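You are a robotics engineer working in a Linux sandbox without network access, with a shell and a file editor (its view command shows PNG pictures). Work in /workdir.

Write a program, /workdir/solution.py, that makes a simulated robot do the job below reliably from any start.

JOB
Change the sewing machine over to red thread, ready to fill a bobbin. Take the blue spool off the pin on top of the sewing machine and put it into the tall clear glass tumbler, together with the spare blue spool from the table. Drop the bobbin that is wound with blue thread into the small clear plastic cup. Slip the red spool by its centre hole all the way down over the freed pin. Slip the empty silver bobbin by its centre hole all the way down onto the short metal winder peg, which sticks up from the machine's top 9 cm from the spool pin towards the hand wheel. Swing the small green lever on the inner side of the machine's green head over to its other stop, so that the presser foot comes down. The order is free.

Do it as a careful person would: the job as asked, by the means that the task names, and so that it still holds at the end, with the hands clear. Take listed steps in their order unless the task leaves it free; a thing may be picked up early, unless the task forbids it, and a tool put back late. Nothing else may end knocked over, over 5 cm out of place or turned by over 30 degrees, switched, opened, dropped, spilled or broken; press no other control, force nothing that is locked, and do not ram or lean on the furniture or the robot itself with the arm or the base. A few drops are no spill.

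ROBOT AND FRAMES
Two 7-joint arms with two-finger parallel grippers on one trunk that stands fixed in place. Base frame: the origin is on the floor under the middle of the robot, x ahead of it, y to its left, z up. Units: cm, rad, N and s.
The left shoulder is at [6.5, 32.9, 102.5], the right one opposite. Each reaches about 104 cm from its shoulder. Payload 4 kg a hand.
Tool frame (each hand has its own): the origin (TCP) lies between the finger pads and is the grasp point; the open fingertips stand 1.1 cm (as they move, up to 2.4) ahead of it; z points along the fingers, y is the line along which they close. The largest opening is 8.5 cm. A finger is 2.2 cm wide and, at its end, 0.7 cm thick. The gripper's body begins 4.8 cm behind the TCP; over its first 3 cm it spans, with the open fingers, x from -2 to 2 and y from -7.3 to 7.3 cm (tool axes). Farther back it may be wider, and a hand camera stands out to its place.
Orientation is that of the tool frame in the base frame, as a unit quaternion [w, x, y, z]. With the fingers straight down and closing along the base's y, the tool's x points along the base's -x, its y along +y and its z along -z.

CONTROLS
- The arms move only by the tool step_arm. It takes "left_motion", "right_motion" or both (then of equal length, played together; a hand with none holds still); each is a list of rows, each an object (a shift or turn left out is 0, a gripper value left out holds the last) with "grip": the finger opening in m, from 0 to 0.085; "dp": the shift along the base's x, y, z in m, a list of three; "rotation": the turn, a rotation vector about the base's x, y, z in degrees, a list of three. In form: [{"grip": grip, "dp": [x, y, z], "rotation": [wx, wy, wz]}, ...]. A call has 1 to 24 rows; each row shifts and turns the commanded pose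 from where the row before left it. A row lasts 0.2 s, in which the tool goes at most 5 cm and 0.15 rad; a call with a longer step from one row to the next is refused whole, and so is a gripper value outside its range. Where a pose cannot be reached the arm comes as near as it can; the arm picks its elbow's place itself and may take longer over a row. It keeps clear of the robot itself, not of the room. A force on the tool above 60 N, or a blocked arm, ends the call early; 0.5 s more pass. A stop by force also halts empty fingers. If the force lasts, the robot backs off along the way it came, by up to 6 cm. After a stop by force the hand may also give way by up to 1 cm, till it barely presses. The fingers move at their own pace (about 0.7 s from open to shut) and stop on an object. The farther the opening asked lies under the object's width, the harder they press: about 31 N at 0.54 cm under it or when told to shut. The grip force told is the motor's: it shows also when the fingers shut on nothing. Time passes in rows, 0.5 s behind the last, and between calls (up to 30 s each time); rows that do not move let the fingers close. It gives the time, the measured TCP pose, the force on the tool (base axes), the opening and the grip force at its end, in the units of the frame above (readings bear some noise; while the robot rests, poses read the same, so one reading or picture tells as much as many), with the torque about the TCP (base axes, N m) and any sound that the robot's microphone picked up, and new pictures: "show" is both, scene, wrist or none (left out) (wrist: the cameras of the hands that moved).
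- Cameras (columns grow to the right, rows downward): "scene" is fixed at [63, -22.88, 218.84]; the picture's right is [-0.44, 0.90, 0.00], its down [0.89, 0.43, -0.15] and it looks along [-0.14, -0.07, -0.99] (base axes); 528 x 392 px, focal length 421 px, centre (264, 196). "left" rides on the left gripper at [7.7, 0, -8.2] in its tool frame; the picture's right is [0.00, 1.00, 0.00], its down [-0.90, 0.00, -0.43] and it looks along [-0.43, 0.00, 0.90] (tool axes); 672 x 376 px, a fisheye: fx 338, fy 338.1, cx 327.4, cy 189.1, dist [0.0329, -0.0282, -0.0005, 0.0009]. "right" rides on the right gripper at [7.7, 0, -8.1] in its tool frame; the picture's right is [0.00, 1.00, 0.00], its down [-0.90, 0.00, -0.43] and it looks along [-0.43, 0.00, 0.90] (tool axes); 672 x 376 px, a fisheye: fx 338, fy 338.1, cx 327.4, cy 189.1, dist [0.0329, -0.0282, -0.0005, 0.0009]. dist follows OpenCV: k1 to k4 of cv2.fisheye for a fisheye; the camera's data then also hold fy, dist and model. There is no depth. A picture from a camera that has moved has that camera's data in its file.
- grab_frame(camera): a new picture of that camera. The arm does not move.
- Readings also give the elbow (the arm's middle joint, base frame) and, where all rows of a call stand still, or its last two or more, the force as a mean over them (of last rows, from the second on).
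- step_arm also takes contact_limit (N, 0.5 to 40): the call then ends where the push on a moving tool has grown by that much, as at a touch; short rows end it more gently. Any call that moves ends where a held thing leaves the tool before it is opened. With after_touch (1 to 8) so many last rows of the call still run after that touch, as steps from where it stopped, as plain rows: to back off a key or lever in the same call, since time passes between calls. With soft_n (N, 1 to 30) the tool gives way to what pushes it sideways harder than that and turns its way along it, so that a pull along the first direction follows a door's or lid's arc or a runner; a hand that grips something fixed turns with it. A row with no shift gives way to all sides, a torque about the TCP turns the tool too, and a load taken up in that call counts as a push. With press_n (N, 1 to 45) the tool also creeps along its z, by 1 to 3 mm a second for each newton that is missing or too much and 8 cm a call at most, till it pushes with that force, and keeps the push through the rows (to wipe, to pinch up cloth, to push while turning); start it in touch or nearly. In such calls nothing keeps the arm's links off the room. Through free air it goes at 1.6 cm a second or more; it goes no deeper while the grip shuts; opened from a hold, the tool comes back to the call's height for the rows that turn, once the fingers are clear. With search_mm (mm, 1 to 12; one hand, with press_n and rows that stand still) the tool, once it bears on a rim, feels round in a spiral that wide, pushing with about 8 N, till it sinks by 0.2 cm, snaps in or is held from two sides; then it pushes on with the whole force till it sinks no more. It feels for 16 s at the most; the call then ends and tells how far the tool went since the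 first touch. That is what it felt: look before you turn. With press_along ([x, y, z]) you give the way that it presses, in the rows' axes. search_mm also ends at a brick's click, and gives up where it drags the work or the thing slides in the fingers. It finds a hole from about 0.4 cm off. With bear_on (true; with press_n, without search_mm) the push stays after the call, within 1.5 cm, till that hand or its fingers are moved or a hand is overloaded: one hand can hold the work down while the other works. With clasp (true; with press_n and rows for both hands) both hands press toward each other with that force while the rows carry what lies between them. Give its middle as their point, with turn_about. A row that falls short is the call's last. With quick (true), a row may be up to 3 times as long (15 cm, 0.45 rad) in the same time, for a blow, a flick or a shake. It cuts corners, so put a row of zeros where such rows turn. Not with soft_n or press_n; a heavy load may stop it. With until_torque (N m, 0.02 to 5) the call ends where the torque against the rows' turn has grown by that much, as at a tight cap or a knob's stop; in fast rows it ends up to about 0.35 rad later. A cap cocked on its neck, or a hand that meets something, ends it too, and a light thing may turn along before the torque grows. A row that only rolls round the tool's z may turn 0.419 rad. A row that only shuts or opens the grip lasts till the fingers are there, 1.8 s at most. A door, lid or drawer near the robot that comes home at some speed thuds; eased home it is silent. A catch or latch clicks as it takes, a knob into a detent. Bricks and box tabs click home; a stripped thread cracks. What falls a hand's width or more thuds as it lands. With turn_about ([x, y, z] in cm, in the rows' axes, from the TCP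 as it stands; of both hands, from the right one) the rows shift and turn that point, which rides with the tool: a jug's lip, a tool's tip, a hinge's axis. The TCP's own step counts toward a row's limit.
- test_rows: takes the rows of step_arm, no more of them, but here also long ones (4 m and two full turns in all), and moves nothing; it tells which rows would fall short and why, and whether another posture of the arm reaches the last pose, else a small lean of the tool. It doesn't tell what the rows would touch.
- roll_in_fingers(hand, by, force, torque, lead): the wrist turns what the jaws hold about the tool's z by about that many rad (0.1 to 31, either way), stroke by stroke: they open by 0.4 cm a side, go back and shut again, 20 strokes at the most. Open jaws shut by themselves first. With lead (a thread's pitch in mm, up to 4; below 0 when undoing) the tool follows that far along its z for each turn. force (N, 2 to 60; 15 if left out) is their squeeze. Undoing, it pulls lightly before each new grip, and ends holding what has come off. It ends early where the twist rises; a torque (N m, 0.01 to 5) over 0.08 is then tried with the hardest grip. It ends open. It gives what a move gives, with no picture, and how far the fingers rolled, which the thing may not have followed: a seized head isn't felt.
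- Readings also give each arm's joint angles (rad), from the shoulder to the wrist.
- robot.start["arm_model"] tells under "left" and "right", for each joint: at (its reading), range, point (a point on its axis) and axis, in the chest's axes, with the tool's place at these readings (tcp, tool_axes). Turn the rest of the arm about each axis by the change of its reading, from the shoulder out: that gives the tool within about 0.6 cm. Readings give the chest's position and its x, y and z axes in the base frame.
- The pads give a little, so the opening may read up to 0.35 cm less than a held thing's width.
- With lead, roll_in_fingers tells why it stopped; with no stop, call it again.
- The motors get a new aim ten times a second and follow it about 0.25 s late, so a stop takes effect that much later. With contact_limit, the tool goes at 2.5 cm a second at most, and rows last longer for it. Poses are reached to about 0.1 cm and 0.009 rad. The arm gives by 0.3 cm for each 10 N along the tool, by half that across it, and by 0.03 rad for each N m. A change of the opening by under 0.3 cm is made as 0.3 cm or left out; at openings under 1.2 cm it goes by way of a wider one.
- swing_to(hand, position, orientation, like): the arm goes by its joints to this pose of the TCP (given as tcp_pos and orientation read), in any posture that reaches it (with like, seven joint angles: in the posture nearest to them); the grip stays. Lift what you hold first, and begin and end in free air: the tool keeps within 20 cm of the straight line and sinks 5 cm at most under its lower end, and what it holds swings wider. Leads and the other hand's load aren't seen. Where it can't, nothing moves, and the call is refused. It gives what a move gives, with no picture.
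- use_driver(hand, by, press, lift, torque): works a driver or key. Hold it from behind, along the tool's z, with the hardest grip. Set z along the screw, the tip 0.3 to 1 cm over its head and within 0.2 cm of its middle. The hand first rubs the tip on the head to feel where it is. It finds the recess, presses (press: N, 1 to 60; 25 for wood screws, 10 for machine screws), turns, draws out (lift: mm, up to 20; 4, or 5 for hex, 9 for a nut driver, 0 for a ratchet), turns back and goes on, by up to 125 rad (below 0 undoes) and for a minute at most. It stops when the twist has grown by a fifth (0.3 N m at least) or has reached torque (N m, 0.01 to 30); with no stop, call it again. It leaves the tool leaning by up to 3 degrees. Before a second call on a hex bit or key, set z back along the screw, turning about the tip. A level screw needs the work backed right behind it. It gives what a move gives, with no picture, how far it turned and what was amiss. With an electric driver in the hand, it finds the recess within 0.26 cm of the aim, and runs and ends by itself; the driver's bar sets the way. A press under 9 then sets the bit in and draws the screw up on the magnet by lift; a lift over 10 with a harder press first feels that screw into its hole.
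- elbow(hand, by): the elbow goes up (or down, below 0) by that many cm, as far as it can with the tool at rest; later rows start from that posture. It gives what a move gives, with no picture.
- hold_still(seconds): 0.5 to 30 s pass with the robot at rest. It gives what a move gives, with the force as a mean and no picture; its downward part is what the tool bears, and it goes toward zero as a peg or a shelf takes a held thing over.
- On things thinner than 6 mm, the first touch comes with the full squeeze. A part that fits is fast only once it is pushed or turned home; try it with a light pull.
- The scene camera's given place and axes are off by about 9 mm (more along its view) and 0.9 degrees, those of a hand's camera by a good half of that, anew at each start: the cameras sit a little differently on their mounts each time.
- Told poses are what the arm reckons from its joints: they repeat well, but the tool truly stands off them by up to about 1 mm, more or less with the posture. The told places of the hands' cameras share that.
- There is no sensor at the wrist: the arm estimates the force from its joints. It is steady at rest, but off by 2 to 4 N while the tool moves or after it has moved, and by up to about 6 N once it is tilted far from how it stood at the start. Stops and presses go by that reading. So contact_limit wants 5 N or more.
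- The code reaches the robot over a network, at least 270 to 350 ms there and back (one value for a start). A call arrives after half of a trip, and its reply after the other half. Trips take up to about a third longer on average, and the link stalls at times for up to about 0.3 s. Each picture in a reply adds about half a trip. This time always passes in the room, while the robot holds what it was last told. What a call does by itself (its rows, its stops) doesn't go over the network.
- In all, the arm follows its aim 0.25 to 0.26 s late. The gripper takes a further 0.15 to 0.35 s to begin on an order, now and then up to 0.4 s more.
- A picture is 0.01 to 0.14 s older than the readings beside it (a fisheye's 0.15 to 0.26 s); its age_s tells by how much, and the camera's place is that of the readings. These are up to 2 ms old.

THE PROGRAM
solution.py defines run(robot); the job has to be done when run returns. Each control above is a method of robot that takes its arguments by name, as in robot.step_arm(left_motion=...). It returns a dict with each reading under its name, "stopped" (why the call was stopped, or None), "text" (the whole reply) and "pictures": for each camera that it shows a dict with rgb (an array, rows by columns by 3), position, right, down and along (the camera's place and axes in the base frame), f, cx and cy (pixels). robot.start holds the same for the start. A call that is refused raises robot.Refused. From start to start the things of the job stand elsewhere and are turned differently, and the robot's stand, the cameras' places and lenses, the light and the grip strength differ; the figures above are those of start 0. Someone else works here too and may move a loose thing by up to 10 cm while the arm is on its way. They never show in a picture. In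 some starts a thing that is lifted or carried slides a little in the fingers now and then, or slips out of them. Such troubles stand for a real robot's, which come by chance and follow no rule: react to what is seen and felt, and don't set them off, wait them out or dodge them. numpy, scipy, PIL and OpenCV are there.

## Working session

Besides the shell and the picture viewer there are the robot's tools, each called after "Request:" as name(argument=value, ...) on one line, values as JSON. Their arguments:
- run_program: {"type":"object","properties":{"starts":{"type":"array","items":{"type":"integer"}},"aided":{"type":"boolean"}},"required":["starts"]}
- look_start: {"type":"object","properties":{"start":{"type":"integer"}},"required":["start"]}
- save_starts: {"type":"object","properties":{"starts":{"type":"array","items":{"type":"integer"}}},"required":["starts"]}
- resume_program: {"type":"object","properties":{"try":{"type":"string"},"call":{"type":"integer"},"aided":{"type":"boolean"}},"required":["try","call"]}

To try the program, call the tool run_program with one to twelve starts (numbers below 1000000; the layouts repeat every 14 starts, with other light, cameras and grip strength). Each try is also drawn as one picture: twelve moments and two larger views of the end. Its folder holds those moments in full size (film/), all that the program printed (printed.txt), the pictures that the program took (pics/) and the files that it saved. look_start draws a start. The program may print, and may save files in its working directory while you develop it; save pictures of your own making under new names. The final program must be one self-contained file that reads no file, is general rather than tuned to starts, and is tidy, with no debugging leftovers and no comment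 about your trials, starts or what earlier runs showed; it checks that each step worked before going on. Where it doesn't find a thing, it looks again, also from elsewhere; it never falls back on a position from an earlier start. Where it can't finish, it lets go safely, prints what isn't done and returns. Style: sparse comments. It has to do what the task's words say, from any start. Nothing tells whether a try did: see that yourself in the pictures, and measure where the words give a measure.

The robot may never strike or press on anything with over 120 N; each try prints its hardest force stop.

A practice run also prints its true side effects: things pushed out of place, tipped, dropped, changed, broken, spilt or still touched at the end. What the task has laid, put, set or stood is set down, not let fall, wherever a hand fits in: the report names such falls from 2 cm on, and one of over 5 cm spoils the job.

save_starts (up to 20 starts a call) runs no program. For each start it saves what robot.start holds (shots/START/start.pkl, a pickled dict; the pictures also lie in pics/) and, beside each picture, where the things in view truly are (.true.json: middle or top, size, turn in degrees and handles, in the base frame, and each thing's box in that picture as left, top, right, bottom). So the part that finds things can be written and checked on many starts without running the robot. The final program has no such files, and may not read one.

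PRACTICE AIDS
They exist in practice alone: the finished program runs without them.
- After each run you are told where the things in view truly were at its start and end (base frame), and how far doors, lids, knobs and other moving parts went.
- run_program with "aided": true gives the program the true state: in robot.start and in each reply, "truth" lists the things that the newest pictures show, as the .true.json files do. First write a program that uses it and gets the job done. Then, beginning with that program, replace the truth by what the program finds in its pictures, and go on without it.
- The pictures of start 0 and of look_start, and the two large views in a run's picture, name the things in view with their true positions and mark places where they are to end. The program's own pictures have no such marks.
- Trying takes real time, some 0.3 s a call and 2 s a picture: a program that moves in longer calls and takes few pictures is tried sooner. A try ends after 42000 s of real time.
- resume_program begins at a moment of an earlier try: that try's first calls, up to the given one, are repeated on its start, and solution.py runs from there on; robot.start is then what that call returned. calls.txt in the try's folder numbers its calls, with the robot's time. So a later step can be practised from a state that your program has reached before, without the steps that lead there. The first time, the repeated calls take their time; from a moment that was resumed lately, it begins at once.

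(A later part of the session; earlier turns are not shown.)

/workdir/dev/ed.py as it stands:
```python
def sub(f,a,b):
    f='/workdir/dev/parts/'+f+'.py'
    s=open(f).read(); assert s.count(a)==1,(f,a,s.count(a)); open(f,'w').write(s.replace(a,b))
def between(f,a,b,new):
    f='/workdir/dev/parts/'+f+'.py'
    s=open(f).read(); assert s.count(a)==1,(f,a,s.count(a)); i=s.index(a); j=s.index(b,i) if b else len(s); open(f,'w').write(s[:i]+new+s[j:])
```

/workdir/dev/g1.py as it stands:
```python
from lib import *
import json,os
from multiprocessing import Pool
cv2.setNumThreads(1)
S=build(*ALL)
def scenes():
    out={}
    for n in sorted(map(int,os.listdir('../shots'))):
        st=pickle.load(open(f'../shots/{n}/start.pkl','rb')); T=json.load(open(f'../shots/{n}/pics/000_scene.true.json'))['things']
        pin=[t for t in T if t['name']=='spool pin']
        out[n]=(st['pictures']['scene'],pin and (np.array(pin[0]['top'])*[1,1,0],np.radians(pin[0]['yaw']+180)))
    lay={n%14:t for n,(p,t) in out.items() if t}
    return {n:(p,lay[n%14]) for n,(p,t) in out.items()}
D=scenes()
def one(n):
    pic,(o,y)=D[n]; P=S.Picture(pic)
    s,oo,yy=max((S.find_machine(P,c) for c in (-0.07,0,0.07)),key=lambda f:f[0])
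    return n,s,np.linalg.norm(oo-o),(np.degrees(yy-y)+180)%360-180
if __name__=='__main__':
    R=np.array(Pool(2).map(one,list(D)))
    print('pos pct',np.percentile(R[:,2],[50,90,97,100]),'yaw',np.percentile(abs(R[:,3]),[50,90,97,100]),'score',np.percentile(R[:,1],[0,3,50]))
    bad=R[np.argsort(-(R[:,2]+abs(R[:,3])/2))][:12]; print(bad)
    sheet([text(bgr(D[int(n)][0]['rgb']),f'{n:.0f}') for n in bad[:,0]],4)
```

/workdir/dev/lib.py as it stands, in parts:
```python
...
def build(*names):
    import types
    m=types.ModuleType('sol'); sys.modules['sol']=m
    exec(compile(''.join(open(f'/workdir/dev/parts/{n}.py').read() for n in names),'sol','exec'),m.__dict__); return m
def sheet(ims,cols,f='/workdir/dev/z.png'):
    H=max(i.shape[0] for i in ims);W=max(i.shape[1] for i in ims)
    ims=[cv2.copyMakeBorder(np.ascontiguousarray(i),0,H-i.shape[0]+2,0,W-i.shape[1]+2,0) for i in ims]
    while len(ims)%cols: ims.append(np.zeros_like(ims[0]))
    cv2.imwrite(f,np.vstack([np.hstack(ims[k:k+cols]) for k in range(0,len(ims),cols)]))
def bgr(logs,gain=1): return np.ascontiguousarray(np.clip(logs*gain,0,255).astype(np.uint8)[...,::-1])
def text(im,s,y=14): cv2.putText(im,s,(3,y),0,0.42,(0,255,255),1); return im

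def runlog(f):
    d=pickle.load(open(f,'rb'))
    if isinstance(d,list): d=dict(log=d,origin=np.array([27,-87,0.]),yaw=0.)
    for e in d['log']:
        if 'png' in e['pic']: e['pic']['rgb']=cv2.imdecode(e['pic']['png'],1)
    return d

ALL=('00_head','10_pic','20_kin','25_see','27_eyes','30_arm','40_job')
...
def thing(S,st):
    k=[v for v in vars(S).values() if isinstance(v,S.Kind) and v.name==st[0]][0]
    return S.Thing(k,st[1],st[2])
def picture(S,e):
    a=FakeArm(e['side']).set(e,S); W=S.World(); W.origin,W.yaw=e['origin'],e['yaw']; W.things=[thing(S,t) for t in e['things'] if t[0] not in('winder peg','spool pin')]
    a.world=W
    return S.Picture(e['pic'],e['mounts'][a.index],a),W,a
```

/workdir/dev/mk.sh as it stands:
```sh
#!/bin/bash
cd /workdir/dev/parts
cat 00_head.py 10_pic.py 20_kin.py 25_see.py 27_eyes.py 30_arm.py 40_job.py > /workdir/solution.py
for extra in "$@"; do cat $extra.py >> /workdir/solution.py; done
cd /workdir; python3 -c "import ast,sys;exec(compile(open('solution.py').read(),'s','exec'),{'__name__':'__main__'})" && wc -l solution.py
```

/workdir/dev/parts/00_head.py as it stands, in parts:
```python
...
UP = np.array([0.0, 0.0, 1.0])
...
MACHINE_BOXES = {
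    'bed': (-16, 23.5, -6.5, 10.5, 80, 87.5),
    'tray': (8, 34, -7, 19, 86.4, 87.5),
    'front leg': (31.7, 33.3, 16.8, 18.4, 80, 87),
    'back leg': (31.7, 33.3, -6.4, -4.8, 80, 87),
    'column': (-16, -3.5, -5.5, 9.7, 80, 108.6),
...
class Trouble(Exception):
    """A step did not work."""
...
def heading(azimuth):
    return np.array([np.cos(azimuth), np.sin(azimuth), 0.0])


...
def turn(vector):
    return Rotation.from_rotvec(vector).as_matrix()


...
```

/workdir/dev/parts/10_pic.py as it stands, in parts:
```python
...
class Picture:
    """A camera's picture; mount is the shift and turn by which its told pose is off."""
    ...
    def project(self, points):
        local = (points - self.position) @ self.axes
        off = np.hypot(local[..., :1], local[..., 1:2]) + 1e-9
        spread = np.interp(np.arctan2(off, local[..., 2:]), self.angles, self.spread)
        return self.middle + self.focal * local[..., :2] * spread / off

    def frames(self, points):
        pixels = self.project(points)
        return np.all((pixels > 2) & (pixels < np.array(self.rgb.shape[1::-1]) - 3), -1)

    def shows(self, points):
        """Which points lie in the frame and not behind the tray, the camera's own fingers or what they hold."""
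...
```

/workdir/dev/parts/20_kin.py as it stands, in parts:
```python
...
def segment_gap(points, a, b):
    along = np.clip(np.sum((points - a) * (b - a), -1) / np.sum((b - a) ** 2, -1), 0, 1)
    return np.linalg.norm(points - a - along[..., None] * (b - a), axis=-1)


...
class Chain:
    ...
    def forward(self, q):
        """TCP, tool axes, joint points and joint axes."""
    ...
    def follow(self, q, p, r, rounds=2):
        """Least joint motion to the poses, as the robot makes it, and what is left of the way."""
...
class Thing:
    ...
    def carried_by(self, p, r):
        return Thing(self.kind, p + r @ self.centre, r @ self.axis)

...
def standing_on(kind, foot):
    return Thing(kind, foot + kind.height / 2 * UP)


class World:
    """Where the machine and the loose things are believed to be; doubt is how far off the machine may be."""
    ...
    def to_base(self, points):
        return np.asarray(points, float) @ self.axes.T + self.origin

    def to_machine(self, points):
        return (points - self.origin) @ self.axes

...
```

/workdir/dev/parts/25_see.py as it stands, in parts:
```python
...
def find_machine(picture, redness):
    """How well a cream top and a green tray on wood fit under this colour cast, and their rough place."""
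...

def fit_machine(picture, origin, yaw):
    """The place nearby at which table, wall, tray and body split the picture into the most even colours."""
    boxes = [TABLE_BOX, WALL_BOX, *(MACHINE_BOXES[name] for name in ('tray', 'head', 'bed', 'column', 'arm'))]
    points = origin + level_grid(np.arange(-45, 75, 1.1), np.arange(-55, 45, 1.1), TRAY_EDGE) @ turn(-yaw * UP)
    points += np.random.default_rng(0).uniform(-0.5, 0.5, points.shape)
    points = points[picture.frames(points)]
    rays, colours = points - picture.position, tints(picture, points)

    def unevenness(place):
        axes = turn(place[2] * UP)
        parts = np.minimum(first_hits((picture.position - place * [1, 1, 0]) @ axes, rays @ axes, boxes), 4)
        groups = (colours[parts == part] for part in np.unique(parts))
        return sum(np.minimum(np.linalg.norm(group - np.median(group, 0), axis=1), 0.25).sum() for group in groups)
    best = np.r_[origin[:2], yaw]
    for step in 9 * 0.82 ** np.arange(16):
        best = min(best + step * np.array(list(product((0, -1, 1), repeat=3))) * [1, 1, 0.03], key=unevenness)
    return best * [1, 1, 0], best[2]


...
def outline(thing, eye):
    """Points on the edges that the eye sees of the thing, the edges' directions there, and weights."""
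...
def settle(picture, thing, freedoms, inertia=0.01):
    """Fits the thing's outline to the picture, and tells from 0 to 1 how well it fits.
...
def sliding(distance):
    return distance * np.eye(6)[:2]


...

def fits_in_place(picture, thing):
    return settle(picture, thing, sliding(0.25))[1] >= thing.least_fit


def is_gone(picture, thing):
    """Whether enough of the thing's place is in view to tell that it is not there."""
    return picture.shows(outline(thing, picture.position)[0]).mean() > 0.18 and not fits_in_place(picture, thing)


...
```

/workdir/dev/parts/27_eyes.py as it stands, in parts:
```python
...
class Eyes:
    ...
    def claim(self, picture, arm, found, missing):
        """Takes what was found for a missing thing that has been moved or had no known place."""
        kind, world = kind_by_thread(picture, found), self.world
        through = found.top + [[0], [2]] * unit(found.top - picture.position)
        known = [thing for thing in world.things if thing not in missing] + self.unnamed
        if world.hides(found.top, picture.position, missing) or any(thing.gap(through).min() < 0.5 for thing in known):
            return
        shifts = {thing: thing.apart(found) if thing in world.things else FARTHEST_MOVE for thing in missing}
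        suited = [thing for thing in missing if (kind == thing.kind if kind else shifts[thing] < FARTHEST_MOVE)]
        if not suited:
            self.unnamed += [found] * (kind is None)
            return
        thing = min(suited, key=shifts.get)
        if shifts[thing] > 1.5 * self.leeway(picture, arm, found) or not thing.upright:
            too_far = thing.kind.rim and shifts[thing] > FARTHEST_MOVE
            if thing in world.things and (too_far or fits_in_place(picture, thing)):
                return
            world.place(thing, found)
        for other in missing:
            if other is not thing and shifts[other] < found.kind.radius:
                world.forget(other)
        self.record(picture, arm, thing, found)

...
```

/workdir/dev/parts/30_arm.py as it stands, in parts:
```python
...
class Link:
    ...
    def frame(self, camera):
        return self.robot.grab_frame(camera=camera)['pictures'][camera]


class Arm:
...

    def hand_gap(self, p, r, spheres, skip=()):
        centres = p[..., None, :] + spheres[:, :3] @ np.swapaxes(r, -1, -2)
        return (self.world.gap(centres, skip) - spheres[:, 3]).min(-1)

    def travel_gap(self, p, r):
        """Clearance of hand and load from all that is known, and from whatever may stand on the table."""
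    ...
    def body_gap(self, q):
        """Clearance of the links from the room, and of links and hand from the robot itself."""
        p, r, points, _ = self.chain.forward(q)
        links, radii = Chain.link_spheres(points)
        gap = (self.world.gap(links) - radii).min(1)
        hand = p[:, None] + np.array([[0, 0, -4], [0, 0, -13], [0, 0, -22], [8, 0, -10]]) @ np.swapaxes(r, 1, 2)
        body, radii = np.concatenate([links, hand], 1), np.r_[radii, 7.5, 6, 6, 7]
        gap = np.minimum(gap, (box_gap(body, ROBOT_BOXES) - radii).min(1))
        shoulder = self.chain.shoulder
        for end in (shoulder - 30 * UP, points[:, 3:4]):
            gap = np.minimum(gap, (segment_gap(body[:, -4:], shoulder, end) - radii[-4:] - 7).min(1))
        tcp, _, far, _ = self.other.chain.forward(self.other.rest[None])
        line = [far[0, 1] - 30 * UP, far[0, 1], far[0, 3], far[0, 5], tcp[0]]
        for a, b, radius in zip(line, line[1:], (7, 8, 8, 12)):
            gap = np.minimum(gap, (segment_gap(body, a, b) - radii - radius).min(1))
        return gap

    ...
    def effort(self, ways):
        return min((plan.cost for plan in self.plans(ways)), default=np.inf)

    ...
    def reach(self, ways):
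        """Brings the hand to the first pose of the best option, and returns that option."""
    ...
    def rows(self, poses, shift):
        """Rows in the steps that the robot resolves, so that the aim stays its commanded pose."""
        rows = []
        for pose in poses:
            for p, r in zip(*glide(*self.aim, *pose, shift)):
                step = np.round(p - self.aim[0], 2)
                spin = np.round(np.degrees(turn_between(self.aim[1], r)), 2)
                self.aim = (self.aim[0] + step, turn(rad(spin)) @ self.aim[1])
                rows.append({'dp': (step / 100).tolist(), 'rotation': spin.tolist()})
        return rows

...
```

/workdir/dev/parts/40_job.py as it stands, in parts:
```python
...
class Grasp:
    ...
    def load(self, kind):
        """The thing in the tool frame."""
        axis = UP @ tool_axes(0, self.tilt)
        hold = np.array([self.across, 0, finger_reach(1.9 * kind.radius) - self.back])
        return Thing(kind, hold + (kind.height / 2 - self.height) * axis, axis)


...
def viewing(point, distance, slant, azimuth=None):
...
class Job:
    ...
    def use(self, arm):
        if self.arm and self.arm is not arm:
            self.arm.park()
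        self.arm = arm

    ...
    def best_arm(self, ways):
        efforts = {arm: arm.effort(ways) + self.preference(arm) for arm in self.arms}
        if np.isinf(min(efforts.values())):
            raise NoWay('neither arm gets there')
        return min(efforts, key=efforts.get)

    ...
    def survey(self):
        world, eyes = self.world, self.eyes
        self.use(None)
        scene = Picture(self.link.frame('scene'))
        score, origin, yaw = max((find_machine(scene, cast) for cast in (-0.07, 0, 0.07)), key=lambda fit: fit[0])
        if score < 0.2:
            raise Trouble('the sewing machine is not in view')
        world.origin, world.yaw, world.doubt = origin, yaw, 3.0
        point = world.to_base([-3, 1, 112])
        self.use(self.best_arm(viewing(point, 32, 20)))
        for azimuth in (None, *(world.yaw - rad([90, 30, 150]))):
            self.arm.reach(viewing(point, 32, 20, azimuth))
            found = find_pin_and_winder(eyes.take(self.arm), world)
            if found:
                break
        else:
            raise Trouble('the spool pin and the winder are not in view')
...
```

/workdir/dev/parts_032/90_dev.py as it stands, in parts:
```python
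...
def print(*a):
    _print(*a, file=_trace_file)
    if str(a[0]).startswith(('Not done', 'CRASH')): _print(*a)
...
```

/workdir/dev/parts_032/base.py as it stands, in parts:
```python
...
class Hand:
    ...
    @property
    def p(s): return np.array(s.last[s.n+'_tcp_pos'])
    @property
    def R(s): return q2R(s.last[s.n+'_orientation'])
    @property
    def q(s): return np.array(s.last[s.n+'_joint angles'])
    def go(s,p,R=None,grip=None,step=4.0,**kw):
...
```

```bash
cd /workdir/dev; cat > h1.py <<'EOF'
from lib import *
from multiprocessing import Pool
cv2.setNumThreads(1)
S=build(*ALL)
def one(f):
    out=[]
    try: L=runlog(f)['log']
    except Exception: return out
    for k,e in enumerate(L):
        if 'check_unm' in e['tag']:
            P,W,a=picture(S,e); name='cup' if 'drop' in e['tag'] else 'tumbler'
            v=[t for t in W.things if t.kind.name==name]
            if not v: continue
            v=v[0]
            th,fit=S.settle(P,v,S.sliding(0.25)); sh=P.shows(S.outline(v,P.position)[0]).mean()
            out.append((name,'there',fit,sh,f[8:-8],k))
        elif e.get('load') and e['tag'].endswith(('pick',)) or 'set_down' in e['tag']:
            P,W,a=picture(S,e)
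            if not a.load: continue
            held=a.load.carried_by(*a.pose)
            if held.centre[2]>100: continue
            kind=S.CUP if held.kind.height<2 else S.TUMBLER
            # a vessel that is not there, placed as it would be at the release
            foot=held.foot-(np.array([0,0,4.3]) if kind is S.CUP else np.array([0,0,6.9]))
            v=S.standing_on(kind,foot)
            th,fit=S.settle(P,v,S.sliding(0.25)); sh=P.shows(S.outline(v,P.position)[0]).mean()
            out.append((kind.name,'gone',fit,sh,f[8:-8],k))
    return out
if __name__=='__main__':
    fs=[f for f in sorted(glob.glob('../runs/0[23]*/log.pkl')) if int(f[8:11])>=24]
    R=sum(Pool(2).map(one,fs),[])
    pickle.dump(R,open('h1.pkl','wb'))
    for name in ('cup','tumbler'):
        for w in ('there','gone'):
            r=[x for x in R if x[:2]==(name,w)]
            a=np.array([x[2:4] for x in r]); print(name,w,len(a),'fit',np.percentile(a[:,0],[0,2,10,50,90,98,100]),'share',np.percentile(a[:,1],[0,10,50,100]))
            for x in sorted(r,key=lambda x:x[2] if w=='there' else -x[2])[:8]: print('    ',round(x[2],2),round(x[3],2),x[4:])
EOF
time python3 h1.py
```

```text
cup there 41 fit [0.46 0.47 0.48 0.65 0.74 0.75 0.75] share [0.4  0.42 0.54 0.6 ]
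     0.46 0.6 ('036_start1006', 84)
     0.47 0.58 ('036_start1006', 68)
     0.47 0.54 ('036_start1006', 60)
     0.48 0.58 ('036_start1006', 43)
     0.48 0.54 ('036_start1006', 51)
     0.49 0.54 ('036_start1006', 76)
     0.56 0.58 ('036_start1001', 42)
     0.56 0.58 ('030_start50', 48)
cup gone 121 fit [0.04 0.05 0.06 0.09 0.14 0.18 0.2 ] share [0.46 0.48 0.56 0.67]
     0.2 0.5 ('034_start60', 20)
     0.19 0.48 ('032_start62', 62)
     0.18 0.54 ('025_start29', 61)
     0.18 0.67 ('034_start60', 15)
     0.18 0.58 ('030_start105', 32)
     0.18 0.48 ('026_start43', 32)
     0.17 0.56 ('029_start42', 41)
     0.16 0.58 ('030_start51', 46)
tumbler there 70 fit [0.   0.6  0.64 0.77 0.87 0.88 0.89] share [0.19 0.33 0.56 0.69]
     0.0 0.19 ('036_start1007', 27)
     0.6 0.56 ('026_start45', 15)
     0.61 0.56 ('036_start1005', 20)
     0.61 0.58 ('032_start62', 16)
     0.63 0.56 ('030_start50', 19)
     0.64 0.58 ('036_start1002', 16)
     0.64 0.56 ('032_start63', 46)
     0.64 0.65 ('032_start64', 83)
tumbler gone 121 fit [0.   0.   0.03 0.08 0.24 0.37 0.5 ] share [0.   0.31 0.5  0.75]
     0.5 0.4 ('025_start29', 36)
     0.44 0.35 ('025_start29', 37)
     0.38 0.29 ('025_start29', 19)
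     0.35 0.31 ('025_start29', 35)
     0.34 0.31 ('025_start38', 35)
     0.33 0.29 ('032_start61', 63)
     0.31 0.27 ('024_start31', 16)
     0.3 0.29 ('032_start63', 101)
real	0m9.899s
user	0m15.047s
sys	0m1.539s
```

```bash
cd /workdir/dev; python3 - <<'EOF'
from ed import *
sub('25_see','''def fits_in_place(picture, thing):
    return settle(picture, thing, sliding(0.25))[1] >= thing.least_fit
''','''def fit_in_place(picture, thing):
    return settle(picture, thing, sliding(0.25))[1]
''')
sub('25_see','''    return picture.shows(outline(thing, picture.position)[0]).mean() > 0.18 and not fits_in_place(picture, thing)''',
'''    return picture.shows(outline(thing, picture.position)[0]).mean() > 0.18 and 0 < fit_in_place(picture, thing) < 0.35''')
sub('27_eyes','fits_in_place(picture, thing))','fit_in_place(picture, thing) >= thing.least_fit)')
sub('40_job','''        world.origin, world.yaw, world.doubt = origin, yaw, 3.0
''','''        world.origin, world.yaw, world.doubt = *fit_machine(scene, origin, yaw), 3.0
''')
EOF
grep -n "fits_in_place" parts/*.py
cat > g6.py <<'EOF'
from g1 import *
def three(n):
    pic,(o,y)=D[n]; P=S.Picture(pic)
    s,o1,y1=max((S.find_machine(P,c) for c in (-0.07,0,0.07)),key=lambda f:f[0])
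    o2,y2=S.fit_machine(P,o1,y1)
    return n,s,o,y,o1,y1,o2,y2
if __name__=='__main__':
    R=Pool(2).map(three,list(D)); pickle.dump(R,open('g6.pkl','wb'))
    d=lambda a,b:(np.degrees(a-b)+180)%360-180
    A=np.array([(n,s,np.linalg.norm(o1-o),d(y1,y),np.linalg.norm(o2-o),d(y2,y)) for n,s,o,y,o1,y1,o2,y2 in R])
    for k in (2,3,4,5): print(k,np.percentile(abs(A[:,k]),[50,90,97,100]))
    print(A[np.argsort(-(A[:,4]+abs(A[:,5])/2))][:10]); print(A[np.argsort(-(A[:,2]+abs(A[:,3])/2))][:10])
EOF
time python3 g6.py
```

```text
2 [1.97 3.61 4.16 9.22]
3 [ 3.  3.  9. 21.]
4 [1.78 3.32 4.54 8.32]
5 [1.38 4.16 4.82 6.57]
[[   8.      0.59    1.     -9.      8.32   -0.32]
 [  31.      0.74    4.12   -3.      4.21   -6.57]
 [ 288.      0.57    2.24   -3.      4.79   -4.74]
 [ 246.      0.57    2.83   -3.      5.41   -3.  ]
 [ 232.      0.62    3.61  -12.      4.52   -4.32]
 [ 242.      0.74    3.16   -3.      4.18   -3.78]
 [ 311.      0.69    3.16   -3.      3.89   -4.31]
 [ 137.      0.67    2.58   -3.      3.63   -4.43]
 [1003.      0.61    9.22  -21.      4.21   -2.97]
 [ 257.      0.69    3.72    0.      3.48   -4.16]]
[[1003.      0.61    9.22  -21.      4.21   -2.97]
 [ 269.      0.66    5.1   -12.      1.67   -0.13]
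 [ 265.      0.69    4.19  -12.      1.17   -2.05]
 [ 232.      0.62    3.61  -12.      4.52   -4.32]
 [   5.      0.55    1.62  -15.      2.05   -3.26]
 [  33.      0.62    4.36   -6.      2.66   -0.33]
 [ 202.      0.58    5.83   -3.      4.53    0.82]
 [ 229.      0.63    3.61   -6.      2.14   -1.35]
 [ 106.      0.61    5.     -3.      4.93   -0.43]
 [ 134.      0.6     2.     -9.      2.15   -3.04]]
real	7m16.835s
user	14m2.798s
sys	0m2.528s
```

```bash
cd /workdir/dev; cat > g7.py <<'EOF'
from g1 import *
R={r[0]:r for r in pickle.load(open('g6.pkl','rb'))}
def draw(P,o,y,s):
    im=cv2.resize(bgr(P.rgb),None,fx=1.3,fy=1.3); W=S.World(); W.origin,W.yaw=o,y
    for b in [S.TABLE_BOX]+[S.MACHINE_BOXES[k] for k in ('tray','head','bed','column','arm')]:
        c=np.array([[b[i],b[2+j],b[5]] for i,j in ((0,0),(1,0),(1,1),(0,1))])
        cv2.polylines(im,[(P.project(W.to_base(c))*1.3).astype(np.int32)],True,(0,0,255),1)
    return text(im,s)
ims=[]
for n in map(int,sys.argv[1:]):
    _,s,o,y,o1,y1,o2,y2=R[n]; P=S.Picture(D[n][0])
    ims+=[draw(P,o,y,f'{n} true'),draw(P,o2,y2,'fine')]
    print(n,(o2-o)@S.turn(y*S.UP))
sheet(ims,2)
EOF
python3 g7.py 8 246
```

```text
8 [-7.27 -4.05  0.  ]
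246 [-5.13  1.72  0.  ]
```

View /workdir/dev/z.png

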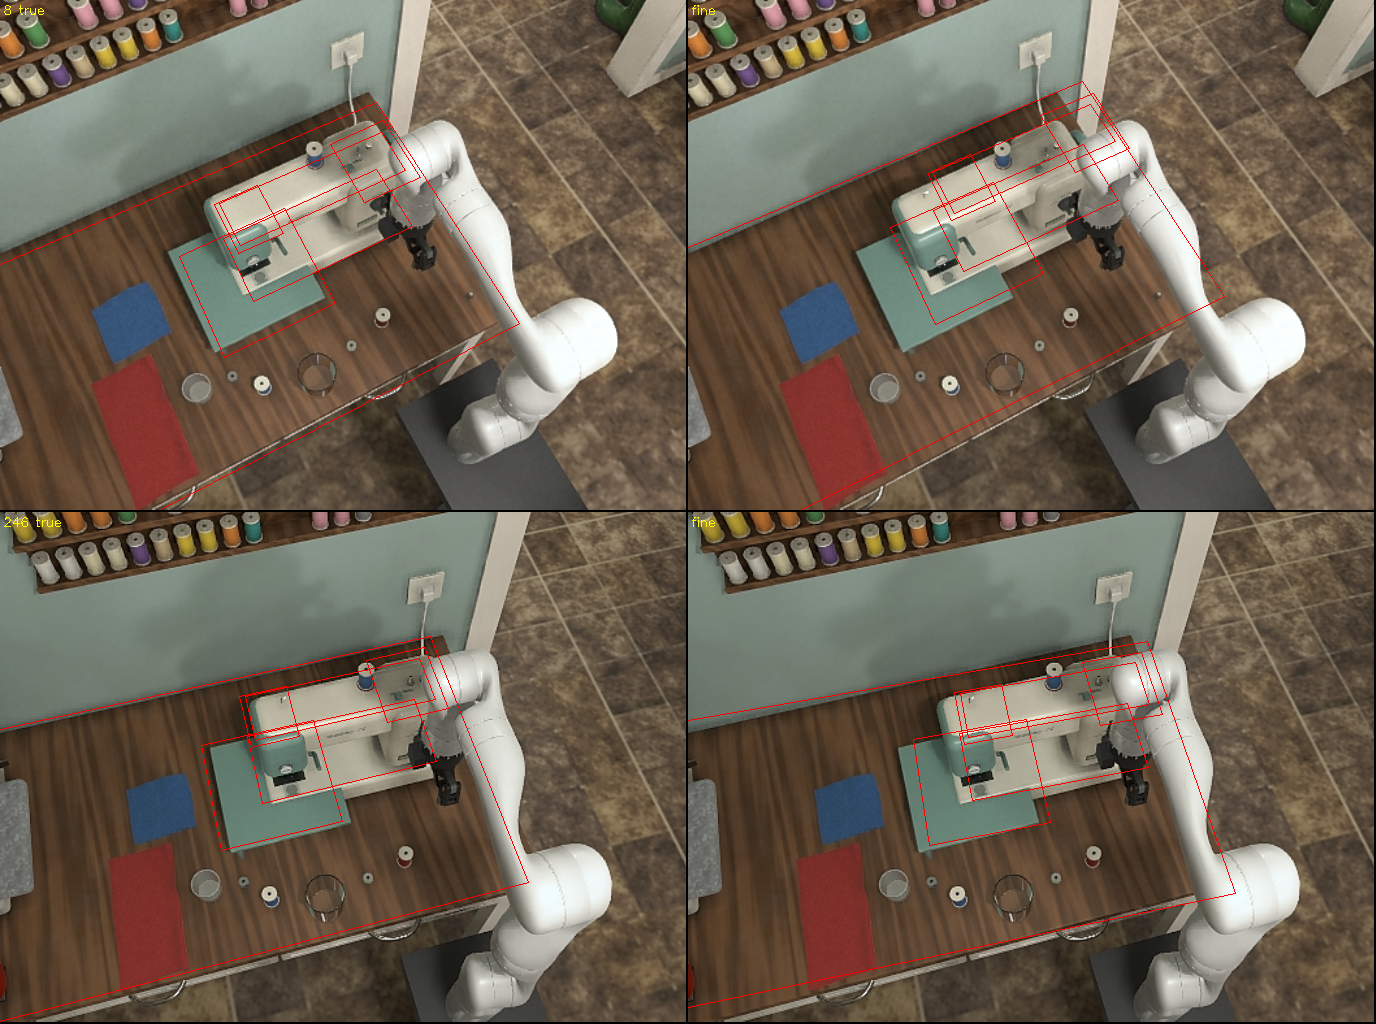

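```bash
cd /workdir/dev; python3 - <<'EOF'
from ed import *
sub('25_see','def fit_machine(picture, origin, yaw):','def fit_machine(picture, origin, yaw, arm_points):')
sub('25_see','''    points = points[picture.frames(points)]
    rays, colours''','''    past_arms = segment_gap(arm_points[:, None], picture.position, points).min(0) > 9
    points = points[picture.frames(points) & past_arms]
    rays, colours''')
sub('30_arm','''    def hand_gap(self, p, r, spheres, skip=()):''','''    def resting_joints(self):
        """Shoulder, elbow, wrist and TCP of the resting arm."""
        tcp, _, points, _ = self.chain.forward(self.rest[None])
        return np.vstack([points[0, [1, 3, 5]], tcp])

    def hand_gap(self, p, r, spheres, skip=()):''')
sub('30_arm','''        tcp, _, far, _ = self.other.chain.forward(self.other.rest[None])
        line = [far[0, 1] - 30 * UP, far[0, 1], far[0, 3], far[0, 5], tcp[0]]
''','''        line = [self.other.chain.shoulder - 30 * UP, *self.other.resting_joints()]
''')
sub('40_job','''        world.origin, world.yaw, world.doubt = *fit_machine(scene, origin, yaw), 3.0
''','''        joints = np.array([arm.resting_joints() for arm in self.arms])
        arm_points = np.linspace(joints[:, :-1], joints[:, 1:], 8).reshape(-1, 3)
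        world.origin, world.yaw, world.doubt = *fit_machine(scene, origin, yaw, arm_points), 3.0
''')
EOF
cat > g8.py <<'EOF'
from g1 import *
import types
C={r[0]:r for r in pickle.load(open('g6.pkl','rb'))}
def job(n):
    st=pickle.load(open(f'../shots/{n}/start.pkl','rb'))
    return S.Job(types.SimpleNamespace(start=st))
def three(n):
    _,s,o,y,o1,y1,_,_=C[n]; P=S.Picture(D[n][0]); J=job(n)
    joints = np.array([arm.resting_joints() for arm in J.arms])
    o2,y2=S.fit_machine(P,o1,y1,np.linspace(joints[:, :-1], joints[:, 1:], 8).reshape(-1, 3))
    return n,s,o,y,o1,y1,o2,y2
if __name__=='__main__':
    R=Pool(2).map(three,list(D)); pickle.dump(R,open('g6.pkl','wb'))
    d=lambda a,b:(np.degrees(a-b)+180)%360-180
    A=np.array([(n,s,np.linalg.norm(o1-o),d(y1,y),np.linalg.norm(o2-o),d(y2,y)) for n,s,o,y,o1,y1,o2,y2 in R])
    for k in (4,5): print(k,np.percentile(abs(A[:,k]),[50,90,97,100]))
    print(A[np.argsort(-(A[:,4]+abs(A[:,5])/2))][:10])
EOF
time python3 g8.py
```

```text
multiprocessing.pool.RemoteTraceback: 
"""
Traceback (most recent call last):
  File "/workdir/dev/g8.py", line 10, in three
    o2,y2=S.fit_machine(P,o1,y1,np.linspace(joints[:, :-1], joints[:, 1:], 8).reshape(-1, 3))
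          ~~~~~~~~~~~~~^^^^^^^^^^^^^^^^^^^^^^^^^^^^^^^^^^^^^^^^^^^^^^^^^^^^^^^^^^^^^^^^^^^^^^
  File "sol", line 453, in fit_machine
  File "sol", line 224, in segment_gap
ValueError: operands could not be broadcast together with shapes (48,1,3) (91,110,3) 
"""

The above exception was the direct cause of the following exception:

Traceback (most recent call last):
  File "/workdir/dev/g8.py", line 13, in <module>
    R=Pool(2).map(three,list(D)); pickle.dump(R,open('g6.pkl','wb'))
ValueError: operands could not be broadcast together with shapes (48,1,3) (91,110,3) 

real	0m0.640s
user	0m0.689s
sys	0m0.169s
```

```bash
cd /workdir/dev; python3 - <<'EOF'
from ed import *
sub('25_see','segment_gap(arm_points[:, None], picture','segment_gap(arm_points.reshape(-1, 1, 1, 3), picture')
sub('40_job','joints[:, 1:], 8).reshape(-1, 3)','joints[:, 1:], 8)')
EOF
time python3 g8.py
```

```text
4 [1.69 3.17 4.21 4.92]
5 [1.19 4.1  5.05 6.65]
[[  33.      0.62    4.36   -6.      4.92   -5.53]
 [  31.      0.74    4.12   -3.      4.2    -6.65]
 [ 246.      0.57    2.83   -3.      4.26   -4.74]
 [1003.      0.61    9.22  -21.      4.31   -3.99]
 [ 242.      0.74    3.16   -3.      4.21   -4.04]
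 [ 137.      0.67    2.58   -3.      3.65   -4.48]
 [ 311.      0.69    3.16   -3.      3.65   -3.88]
 [ 257.      0.69    3.72    0.      3.52   -4.01]
 [ 288.      0.57    2.24   -3.      2.87   -4.83]
 [  14.      0.72    3.61   -3.      4.05   -2.28]]
real	0m58.871s
user	1m52.716s
sys	0m0.612s
```

```bash
cd /workdir/dev; cat > g9.py <<'EOF'
from g8 import *
from scipy.spatial.transform import Rotation as Ro
class Fake:
    class Refused(Exception): pass
    def __init__(s,st): s.start=st; s.cur=dict(st,stopped=None); s.path=[]
    def put(s,arm,q):
        p,r=[v[0] for v in arm.chain.forward(q[None])[:2]]; x,y,z,w=Ro.from_matrix(r).as_quat()
        s.cur=dict(s.cur); s.cur.update({arm.side+'_tcp_pos':p,arm.side+'_orientation':[w,x,y,z],arm.side+'_joint angles':q}); s.path.append(q); return s.cur
    def swing_to(s,hand,position,orientation,like):
        arm=s.job.arm
        for q in np.linspace(arm.q,like,20): s.put(arm,q)
        return s.cur
    def step_arm(s,**k):
        arm=s.job.arm; q=arm.q; p,r=arm.pose
        for row in k[arm.side+'_motion']:
            p=p+100*np.array(row['dp']); r=S.turn(np.radians(row['rotation']))@r
            q=arm.chain.follow(q[None],p[None],r[None],5)[0][0]; s.put(arm,q)
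        return s.cur
def four(a):
    n,noise=a
    _,s,o,y,o1,y1,o2,y2=C[n]; F=Fake(pickle.load(open(f'../shots/{n}/start.pkl','rb'))); J=F.job=S.Job(F); W=J.world
    rng=np.random.default_rng(n)
    if noise: o2,y2=o+6*S.heading(rng.uniform(0,7)),y+np.radians(rng.choice([-8,8]))
    W.origin,W.yaw,W.doubt=o2,y2,3.
    point=W.to_base([-3,1,112])
    rest=min(min(a.body_gap(a.q[None])[0],a.travel_gap(*a.pose)) for a in J.arms)
    try:
        J.use(J.best_arm(S.viewing(point,32,20))); J.arm.reach(S.viewing(point,32,20))
    except S.Trouble as t: return n,n%14,0,rest,99,99
    W.origin,W.yaw,W.doubt=o,y,0; q=np.array(F.path)
    return n,n%14,1,rest,J.arm.body_gap(q).min(),J.arm.travel_gap(*J.arm.chain.forward(q)[:2]).min()
if __name__=='__main__':
    for noise in (0,1):
        A=np.array(Pool(2).map(four,[(n,noise) for n in D]))
        print('failed',A[A[:,2]==0][:,[0,1,3]].tolist()); 
        for k in (3,4,5): print(k,A[np.argsort(A[:,k])][:4])
EOF
time python3 g9.py
```

```text
failed []
3 [[ 294.      0.      1.      0.71    8.11    7.8 ]
 [1003.      9.      1.      0.85   11.95   12.26]
 [ 126.      0.      1.      1.23    9.56    8.05]
 [ 112.      0.      1.      1.38    7.92    7.71]]
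4 [[109.    11.     1.     7.13   7.13  12.46]
 [276.    10.     1.     7.15   7.15  19.11]
 [ 11.    11.     1.     7.2    7.2   11.73]
 [ 25.    11.     1.     7.2    7.2   11.77]]
5 [[255.     3.     1.     6.64  19.11   6.88]
 [213.     3.     1.     5.24  19.1    6.95]
 [283.     3.     1.     2.82  18.98   7.03]
 [101.     3.     1.     3.84  19.05   7.05]]
failed [[222.0, 12.0, -2.936399459838867], [238.0, 0.0, -3.9864282608032227], [266.0, 0.0, -6.927738189697266], [280.0, 0.0, -5.297492980957031]]
3 [[266.     0.     0.    -6.93  99.    99.  ]
 [280.     0.     0.    -5.3   99.    99.  ]
 [238.     0.     0.    -3.99  99.    99.  ]
 [222.    12.     0.    -2.94  99.    99.  ]]
4 [[ 18.     4.     1.    -2.26   2.79   7.64]
 [270.     4.     1.     3.71   5.16   8.32]
 [ 26.    12.     1.     3.72   6.2    8.33]
 [130.     4.     1.    -0.19   6.26   8.38]]
5 [[283.     3.     1.     8.05  19.14   6.67]
 [255.     3.     1.     8.77  19.13   6.74]
 [213.     3.     1.     7.45  19.15   6.77]
 [ 17.     3.     1.     7.78  19.1    6.86]]
real	1m2.664s
user	2m1.898s
sys	0m0.347s
```

```bash
cd /workdir/dev; cat > g10.py <<'EOF'
from g9 import *
for n in (222,238,266,280):
    _,s,o,y,o1,y1,o2,y2=C[n]; F=Fake(pickle.load(open(f'../shots/{n}/start.pkl','rb'))); J=F.job=S.Job(F); W=J.world
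    rng=np.random.default_rng(n)
    W.origin,W.yaw,W.doubt=o+6*S.heading(rng.uniform(0,7)),y+np.radians(rng.choice([-8,8])),3
    for a in J.arms:
        print(n,a.side,a.body_gap(a.q[None]),round(a.travel_gap(*a.pose),1),W.to_machine(a.resting_joints()).round().tolist(), a.effort(S.viewing(W.to_base([-3,1,112]),32,20)))
EOF
python3 g10.py
```

```text
222 left [8.93] 21.7 [[-48.0, 81.0, 102.0], [-43.0, 69.0, 143.0], [-17.0, 86.0, 144.0], [-17.0, 86.0, 113.0]] inf
222 right [-2.94] -1.2 [[-39.0, 16.0, 102.0], [-39.0, 13.0, 144.0], [-23.0, -15.0, 144.0], [-24.0, -15.0, 113.0]] 1.6879657134650121
238 left [7.35] 21.7 [[-51.0, 77.0, 102.0], [-44.0, 102.0, 136.0], [-20.0, 82.0, 144.0], [-20.0, 82.0, 113.0]] inf
238 right [-3.99] -2.7 [[-43.0, 11.0, 102.0], [-41.0, 9.0, 144.0], [-25.0, -18.0, 144.0], [-25.0, -18.0, 113.0]] 1.7231211967901194
266 left [8.25] 21.8 [[-57.0, 72.0, 102.0], [-54.0, 91.0, 140.0], [-26.0, 77.0, 144.0], [-26.0, 77.0, 113.0]] inf
266 right [-6.93] -6.2 [[-49.0, 6.0, 102.0], [-49.0, 3.0, 144.0], [-32.0, -24.0, 144.0], [-32.0, -24.0, 113.0]] 1.7305821085931448
280 left [7.94] 21.8 [[-61.0, 73.0, 102.0], [-56.0, 95.0, 138.0], [-30.0, 78.0, 144.0], [-30.0, 78.0, 113.0]] inf
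280 right [-5.3] -4.7 [[-53.0, 8.0, 102.0], [-53.0, 5.0, 144.0], [-36.0, -22.0, 144.0], [-36.0, -22.0, 113.0]] 1.7077253202976777
```

```bash
cd /workdir/dev; python3 - <<'EOF'
from ed import *
between('40_job','    def survey(self):','        point = world.to_base([-3, 1, 112])','''    def place_roughly(self):
        """Places the machine by the scene camera, with no more doubt than leaves the resting arms free."""
        world, scene = self.world, Picture(self.link.frame('scene'))
        score, origin, yaw = max((find_machine(scene, cast) for cast in (-0.07, 0, 0.07)), key=lambda fit: fit[0])
        if score < 0.2:
            raise Trouble('the sewing machine is not in view')
        joints = np.array([arm.resting_joints() for arm in self.arms])
        arm_points = np.linspace(joints[:, :-1], joints[:, 1:], 8)
        world.origin, world.yaw, world.doubt = *fit_machine(scene, origin, yaw, arm_points), 0.0
        world.doubt = min(3.0, *(arm.body_gap(arm.rest[None])[0] - 1 for arm in self.arms))

    def survey(self):
        world, eyes = self.world, self.eyes
        self.use(None)
        self.place_roughly()
''')
EOF
sed -i 's/    W.origin,W.yaw,W.doubt=o2,y2,3\./    W.origin,W.yaw,W.doubt=o2,y2,0.; W.doubt=min(3.0, *(arm.body_gap(arm.rest[None])[0] - 1 for arm in J.arms))/' g9.py; time python3 g9.py; ./mk.sh 90_dev
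```

```text
failed []
3 [[ 294.      0.      1.      0.71    8.11    7.8 ]
 [1003.      9.      1.      0.85   11.95   12.26]
 [ 126.      0.      1.      1.23    9.56    8.05]
 [ 112.      0.      1.      1.38    7.92    7.71]]
4 [[109.    11.     1.     7.13   7.13  12.46]
 [276.    10.     1.     7.15   7.15  19.11]
 [ 11.    11.     1.     7.2    7.2   11.73]
 [ 25.    11.     1.     7.2    7.2   11.77]]
5 [[255.     3.     1.     6.64  19.11   6.88]
 [213.     3.     1.     5.24  19.1    6.95]
 [283.     3.     1.     2.82  18.98   7.03]
 [101.     3.     1.     3.84  19.05   7.05]]
failed []
3 [[233.     9.     1.     0.34  14.    12.06]
 [ 28.     0.     1.     0.36   9.24   7.51]
 [242.     4.     1.     0.37  10.39   8.19]
 [126.     0.     1.     0.38   9.3    7.68]]
4 [[ 18.     4.     1.     1.     4.95   8.35]
 [222.    12.     1.     1.     4.98   8.3 ]
 [270.     4.     1.     3.71   5.16   8.32]
 [ 26.    12.     1.     3.72   6.2    8.33]]
5 [[283.     3.     1.     8.05  19.14   6.67]
 [255.     3.     1.     8.77  19.13   6.74]
 [213.     3.     1.     7.45  19.15   6.77]
 [ 17.     3.     1.     7.78  19.1    6.86]]
1966 solution.py
real	1m7.284s
user	2m4.408s
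sys	0m0.397s
```

Request:
run_program(starts=[1003])

```text
start 1003: the program ran to its end; ended at 340 s after 204 calls; force stops 0; side effects: none; picture: runs/043_start1003/film.png
truly, at the start (base frame, cm): thread spool middle [57.0, -57.0, 111.5], turned 90.0 degrees; tumbler middle [67.5, -25.2, 84.6], turned 85.0 degrees; thread spool middle [82.1, -20.3, 82.5], turned -95.0 degrees; bobbin middle [91.1, -32.7, 80.6], turned 154.0 degrees; dosing cup middle [93.5, -24.2, 82.6], turned 66.0 degrees; thread spool middle [57.6, -34.5, 82.5], turned -27.0 degrees; spool pin top [57.0, -57.0, 109.1], turned 180.0 degrees; bobbin middle [60.5, -27.0, 80.6], turned 9.0 degrees; bobbin winder top [48.5, -55.0, 109.4], turned 180.0 degrees; presser foot lever middle [69.7, -49.1, 97.7], turned to 50.0 degrees (shut 0.0, open 50.0); sewing machine hand wheel middle [39.6, -55.0, 102.5], turned to -0.0 degrees (shut 0.0, open 360.0); sewing machine plug middle [35.0, -83.7, 100.0], turned -180.0 degrees; bobbin winder spindle middle [48.5, -55.0, 109.7], turned to 0.0 degrees (shut 0.0, open 360.0); sewing machine cord middle [38.2, -76.4, 84.1]; bobbin winder slider middle [51.8, -52.1, 109.8], slid to 0.0 (shut 0.0, open 2.0); sewing machine speed dial middle [47.5, -46.9, 99.0], turned to 55.0 degrees (shut 0.0, open 110.0)
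truly, at the end (base frame, cm): thread spool middle [68.2, -26.3, 83.7], turned 61.0 degrees; tumbler middle [67.5, -25.2, 84.6], turned 84.0 degrees; thread spool middle [66.3, -24.0, 83.7], turned -111.0 degrees; bobbin middle [93.8, -24.8, 81.0], turned 145.0 degrees; dosing cup middle [93.5, -24.2, 82.6], turned 66.0 degrees; thread spool middle [57.0, -57.1, 111.5], turned -21.0 degrees; spool pin top [57.0, -57.0, 109.1], turned 180.0 degrees; bobbin middle [48.5, -55.0, 110.0], turned -20.0 degrees; bobbin winder top [48.5, -55.0, 109.4], turned -180.0 degrees; presser foot lever middle [69.7, -49.2, 96.0], turned to -0.0 degrees (shut 0.0, open 50.0); sewing machine hand wheel middle [39.6, -55.0, 102.5], turned to 0.0 degrees (shut 0.0, open 360.0); sewing machine plug middle [35.0, -83.7, 100.0], turned -180.0 degrees; sewing machine cord middle [38.2, -76.4, 84.1]; bobbin winder slider middle [51.8, -52.1, 109.8], slid to 0.0 (shut 0.0, open 2.0); sewing machine speed dial middle [47.5, -46.9, 99.0], turned to 55.0 degrees (shut 0.0, open 110.0); sewing machine power switch middle [44.5, -46.9, 90.5], turned to -0.0 degrees (shut 0.0, open 50.0)
truly, parts that move: presser foot lever turns from 0 (shut) to 50 (open) degrees: 50 at the start, -0 to 50 on the way, -0 at the end; sewing machine hand wheel turns from 0 (shut) to 360 (open) degrees: -0 at the start, -0 to -0 on the way, 0 at the end; bobbin winder spindle turns from 0 (shut) to 360 (open) degrees: 0 at the start, 0 to 0.4 on the way, 0.4 at the end; bobbin winder slider slides from 0 (shut) to 20 (open) mm: 0 at the start, 0 to 0 on the way, 0 at the end; sewing machine speed dial turns from 0 (shut) to 110 (open) degrees: 55 at the start, 55 to 55 on the way, 55 at the end; sewing machine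 power switch turns from 0 (shut) to 50 (open) degrees: -0 at the start, -0 to -0 on the way, -0 at the end; needle drawer slides from 0 (shut) to 336 (open) mm: 0 at the start, 0 to 0 on the way, 0 at the end; sewing machine run button slides from 0 (shut) to 3 (open) mm: -0 at the start, -0 to -0 on the way, -0 at the end
```

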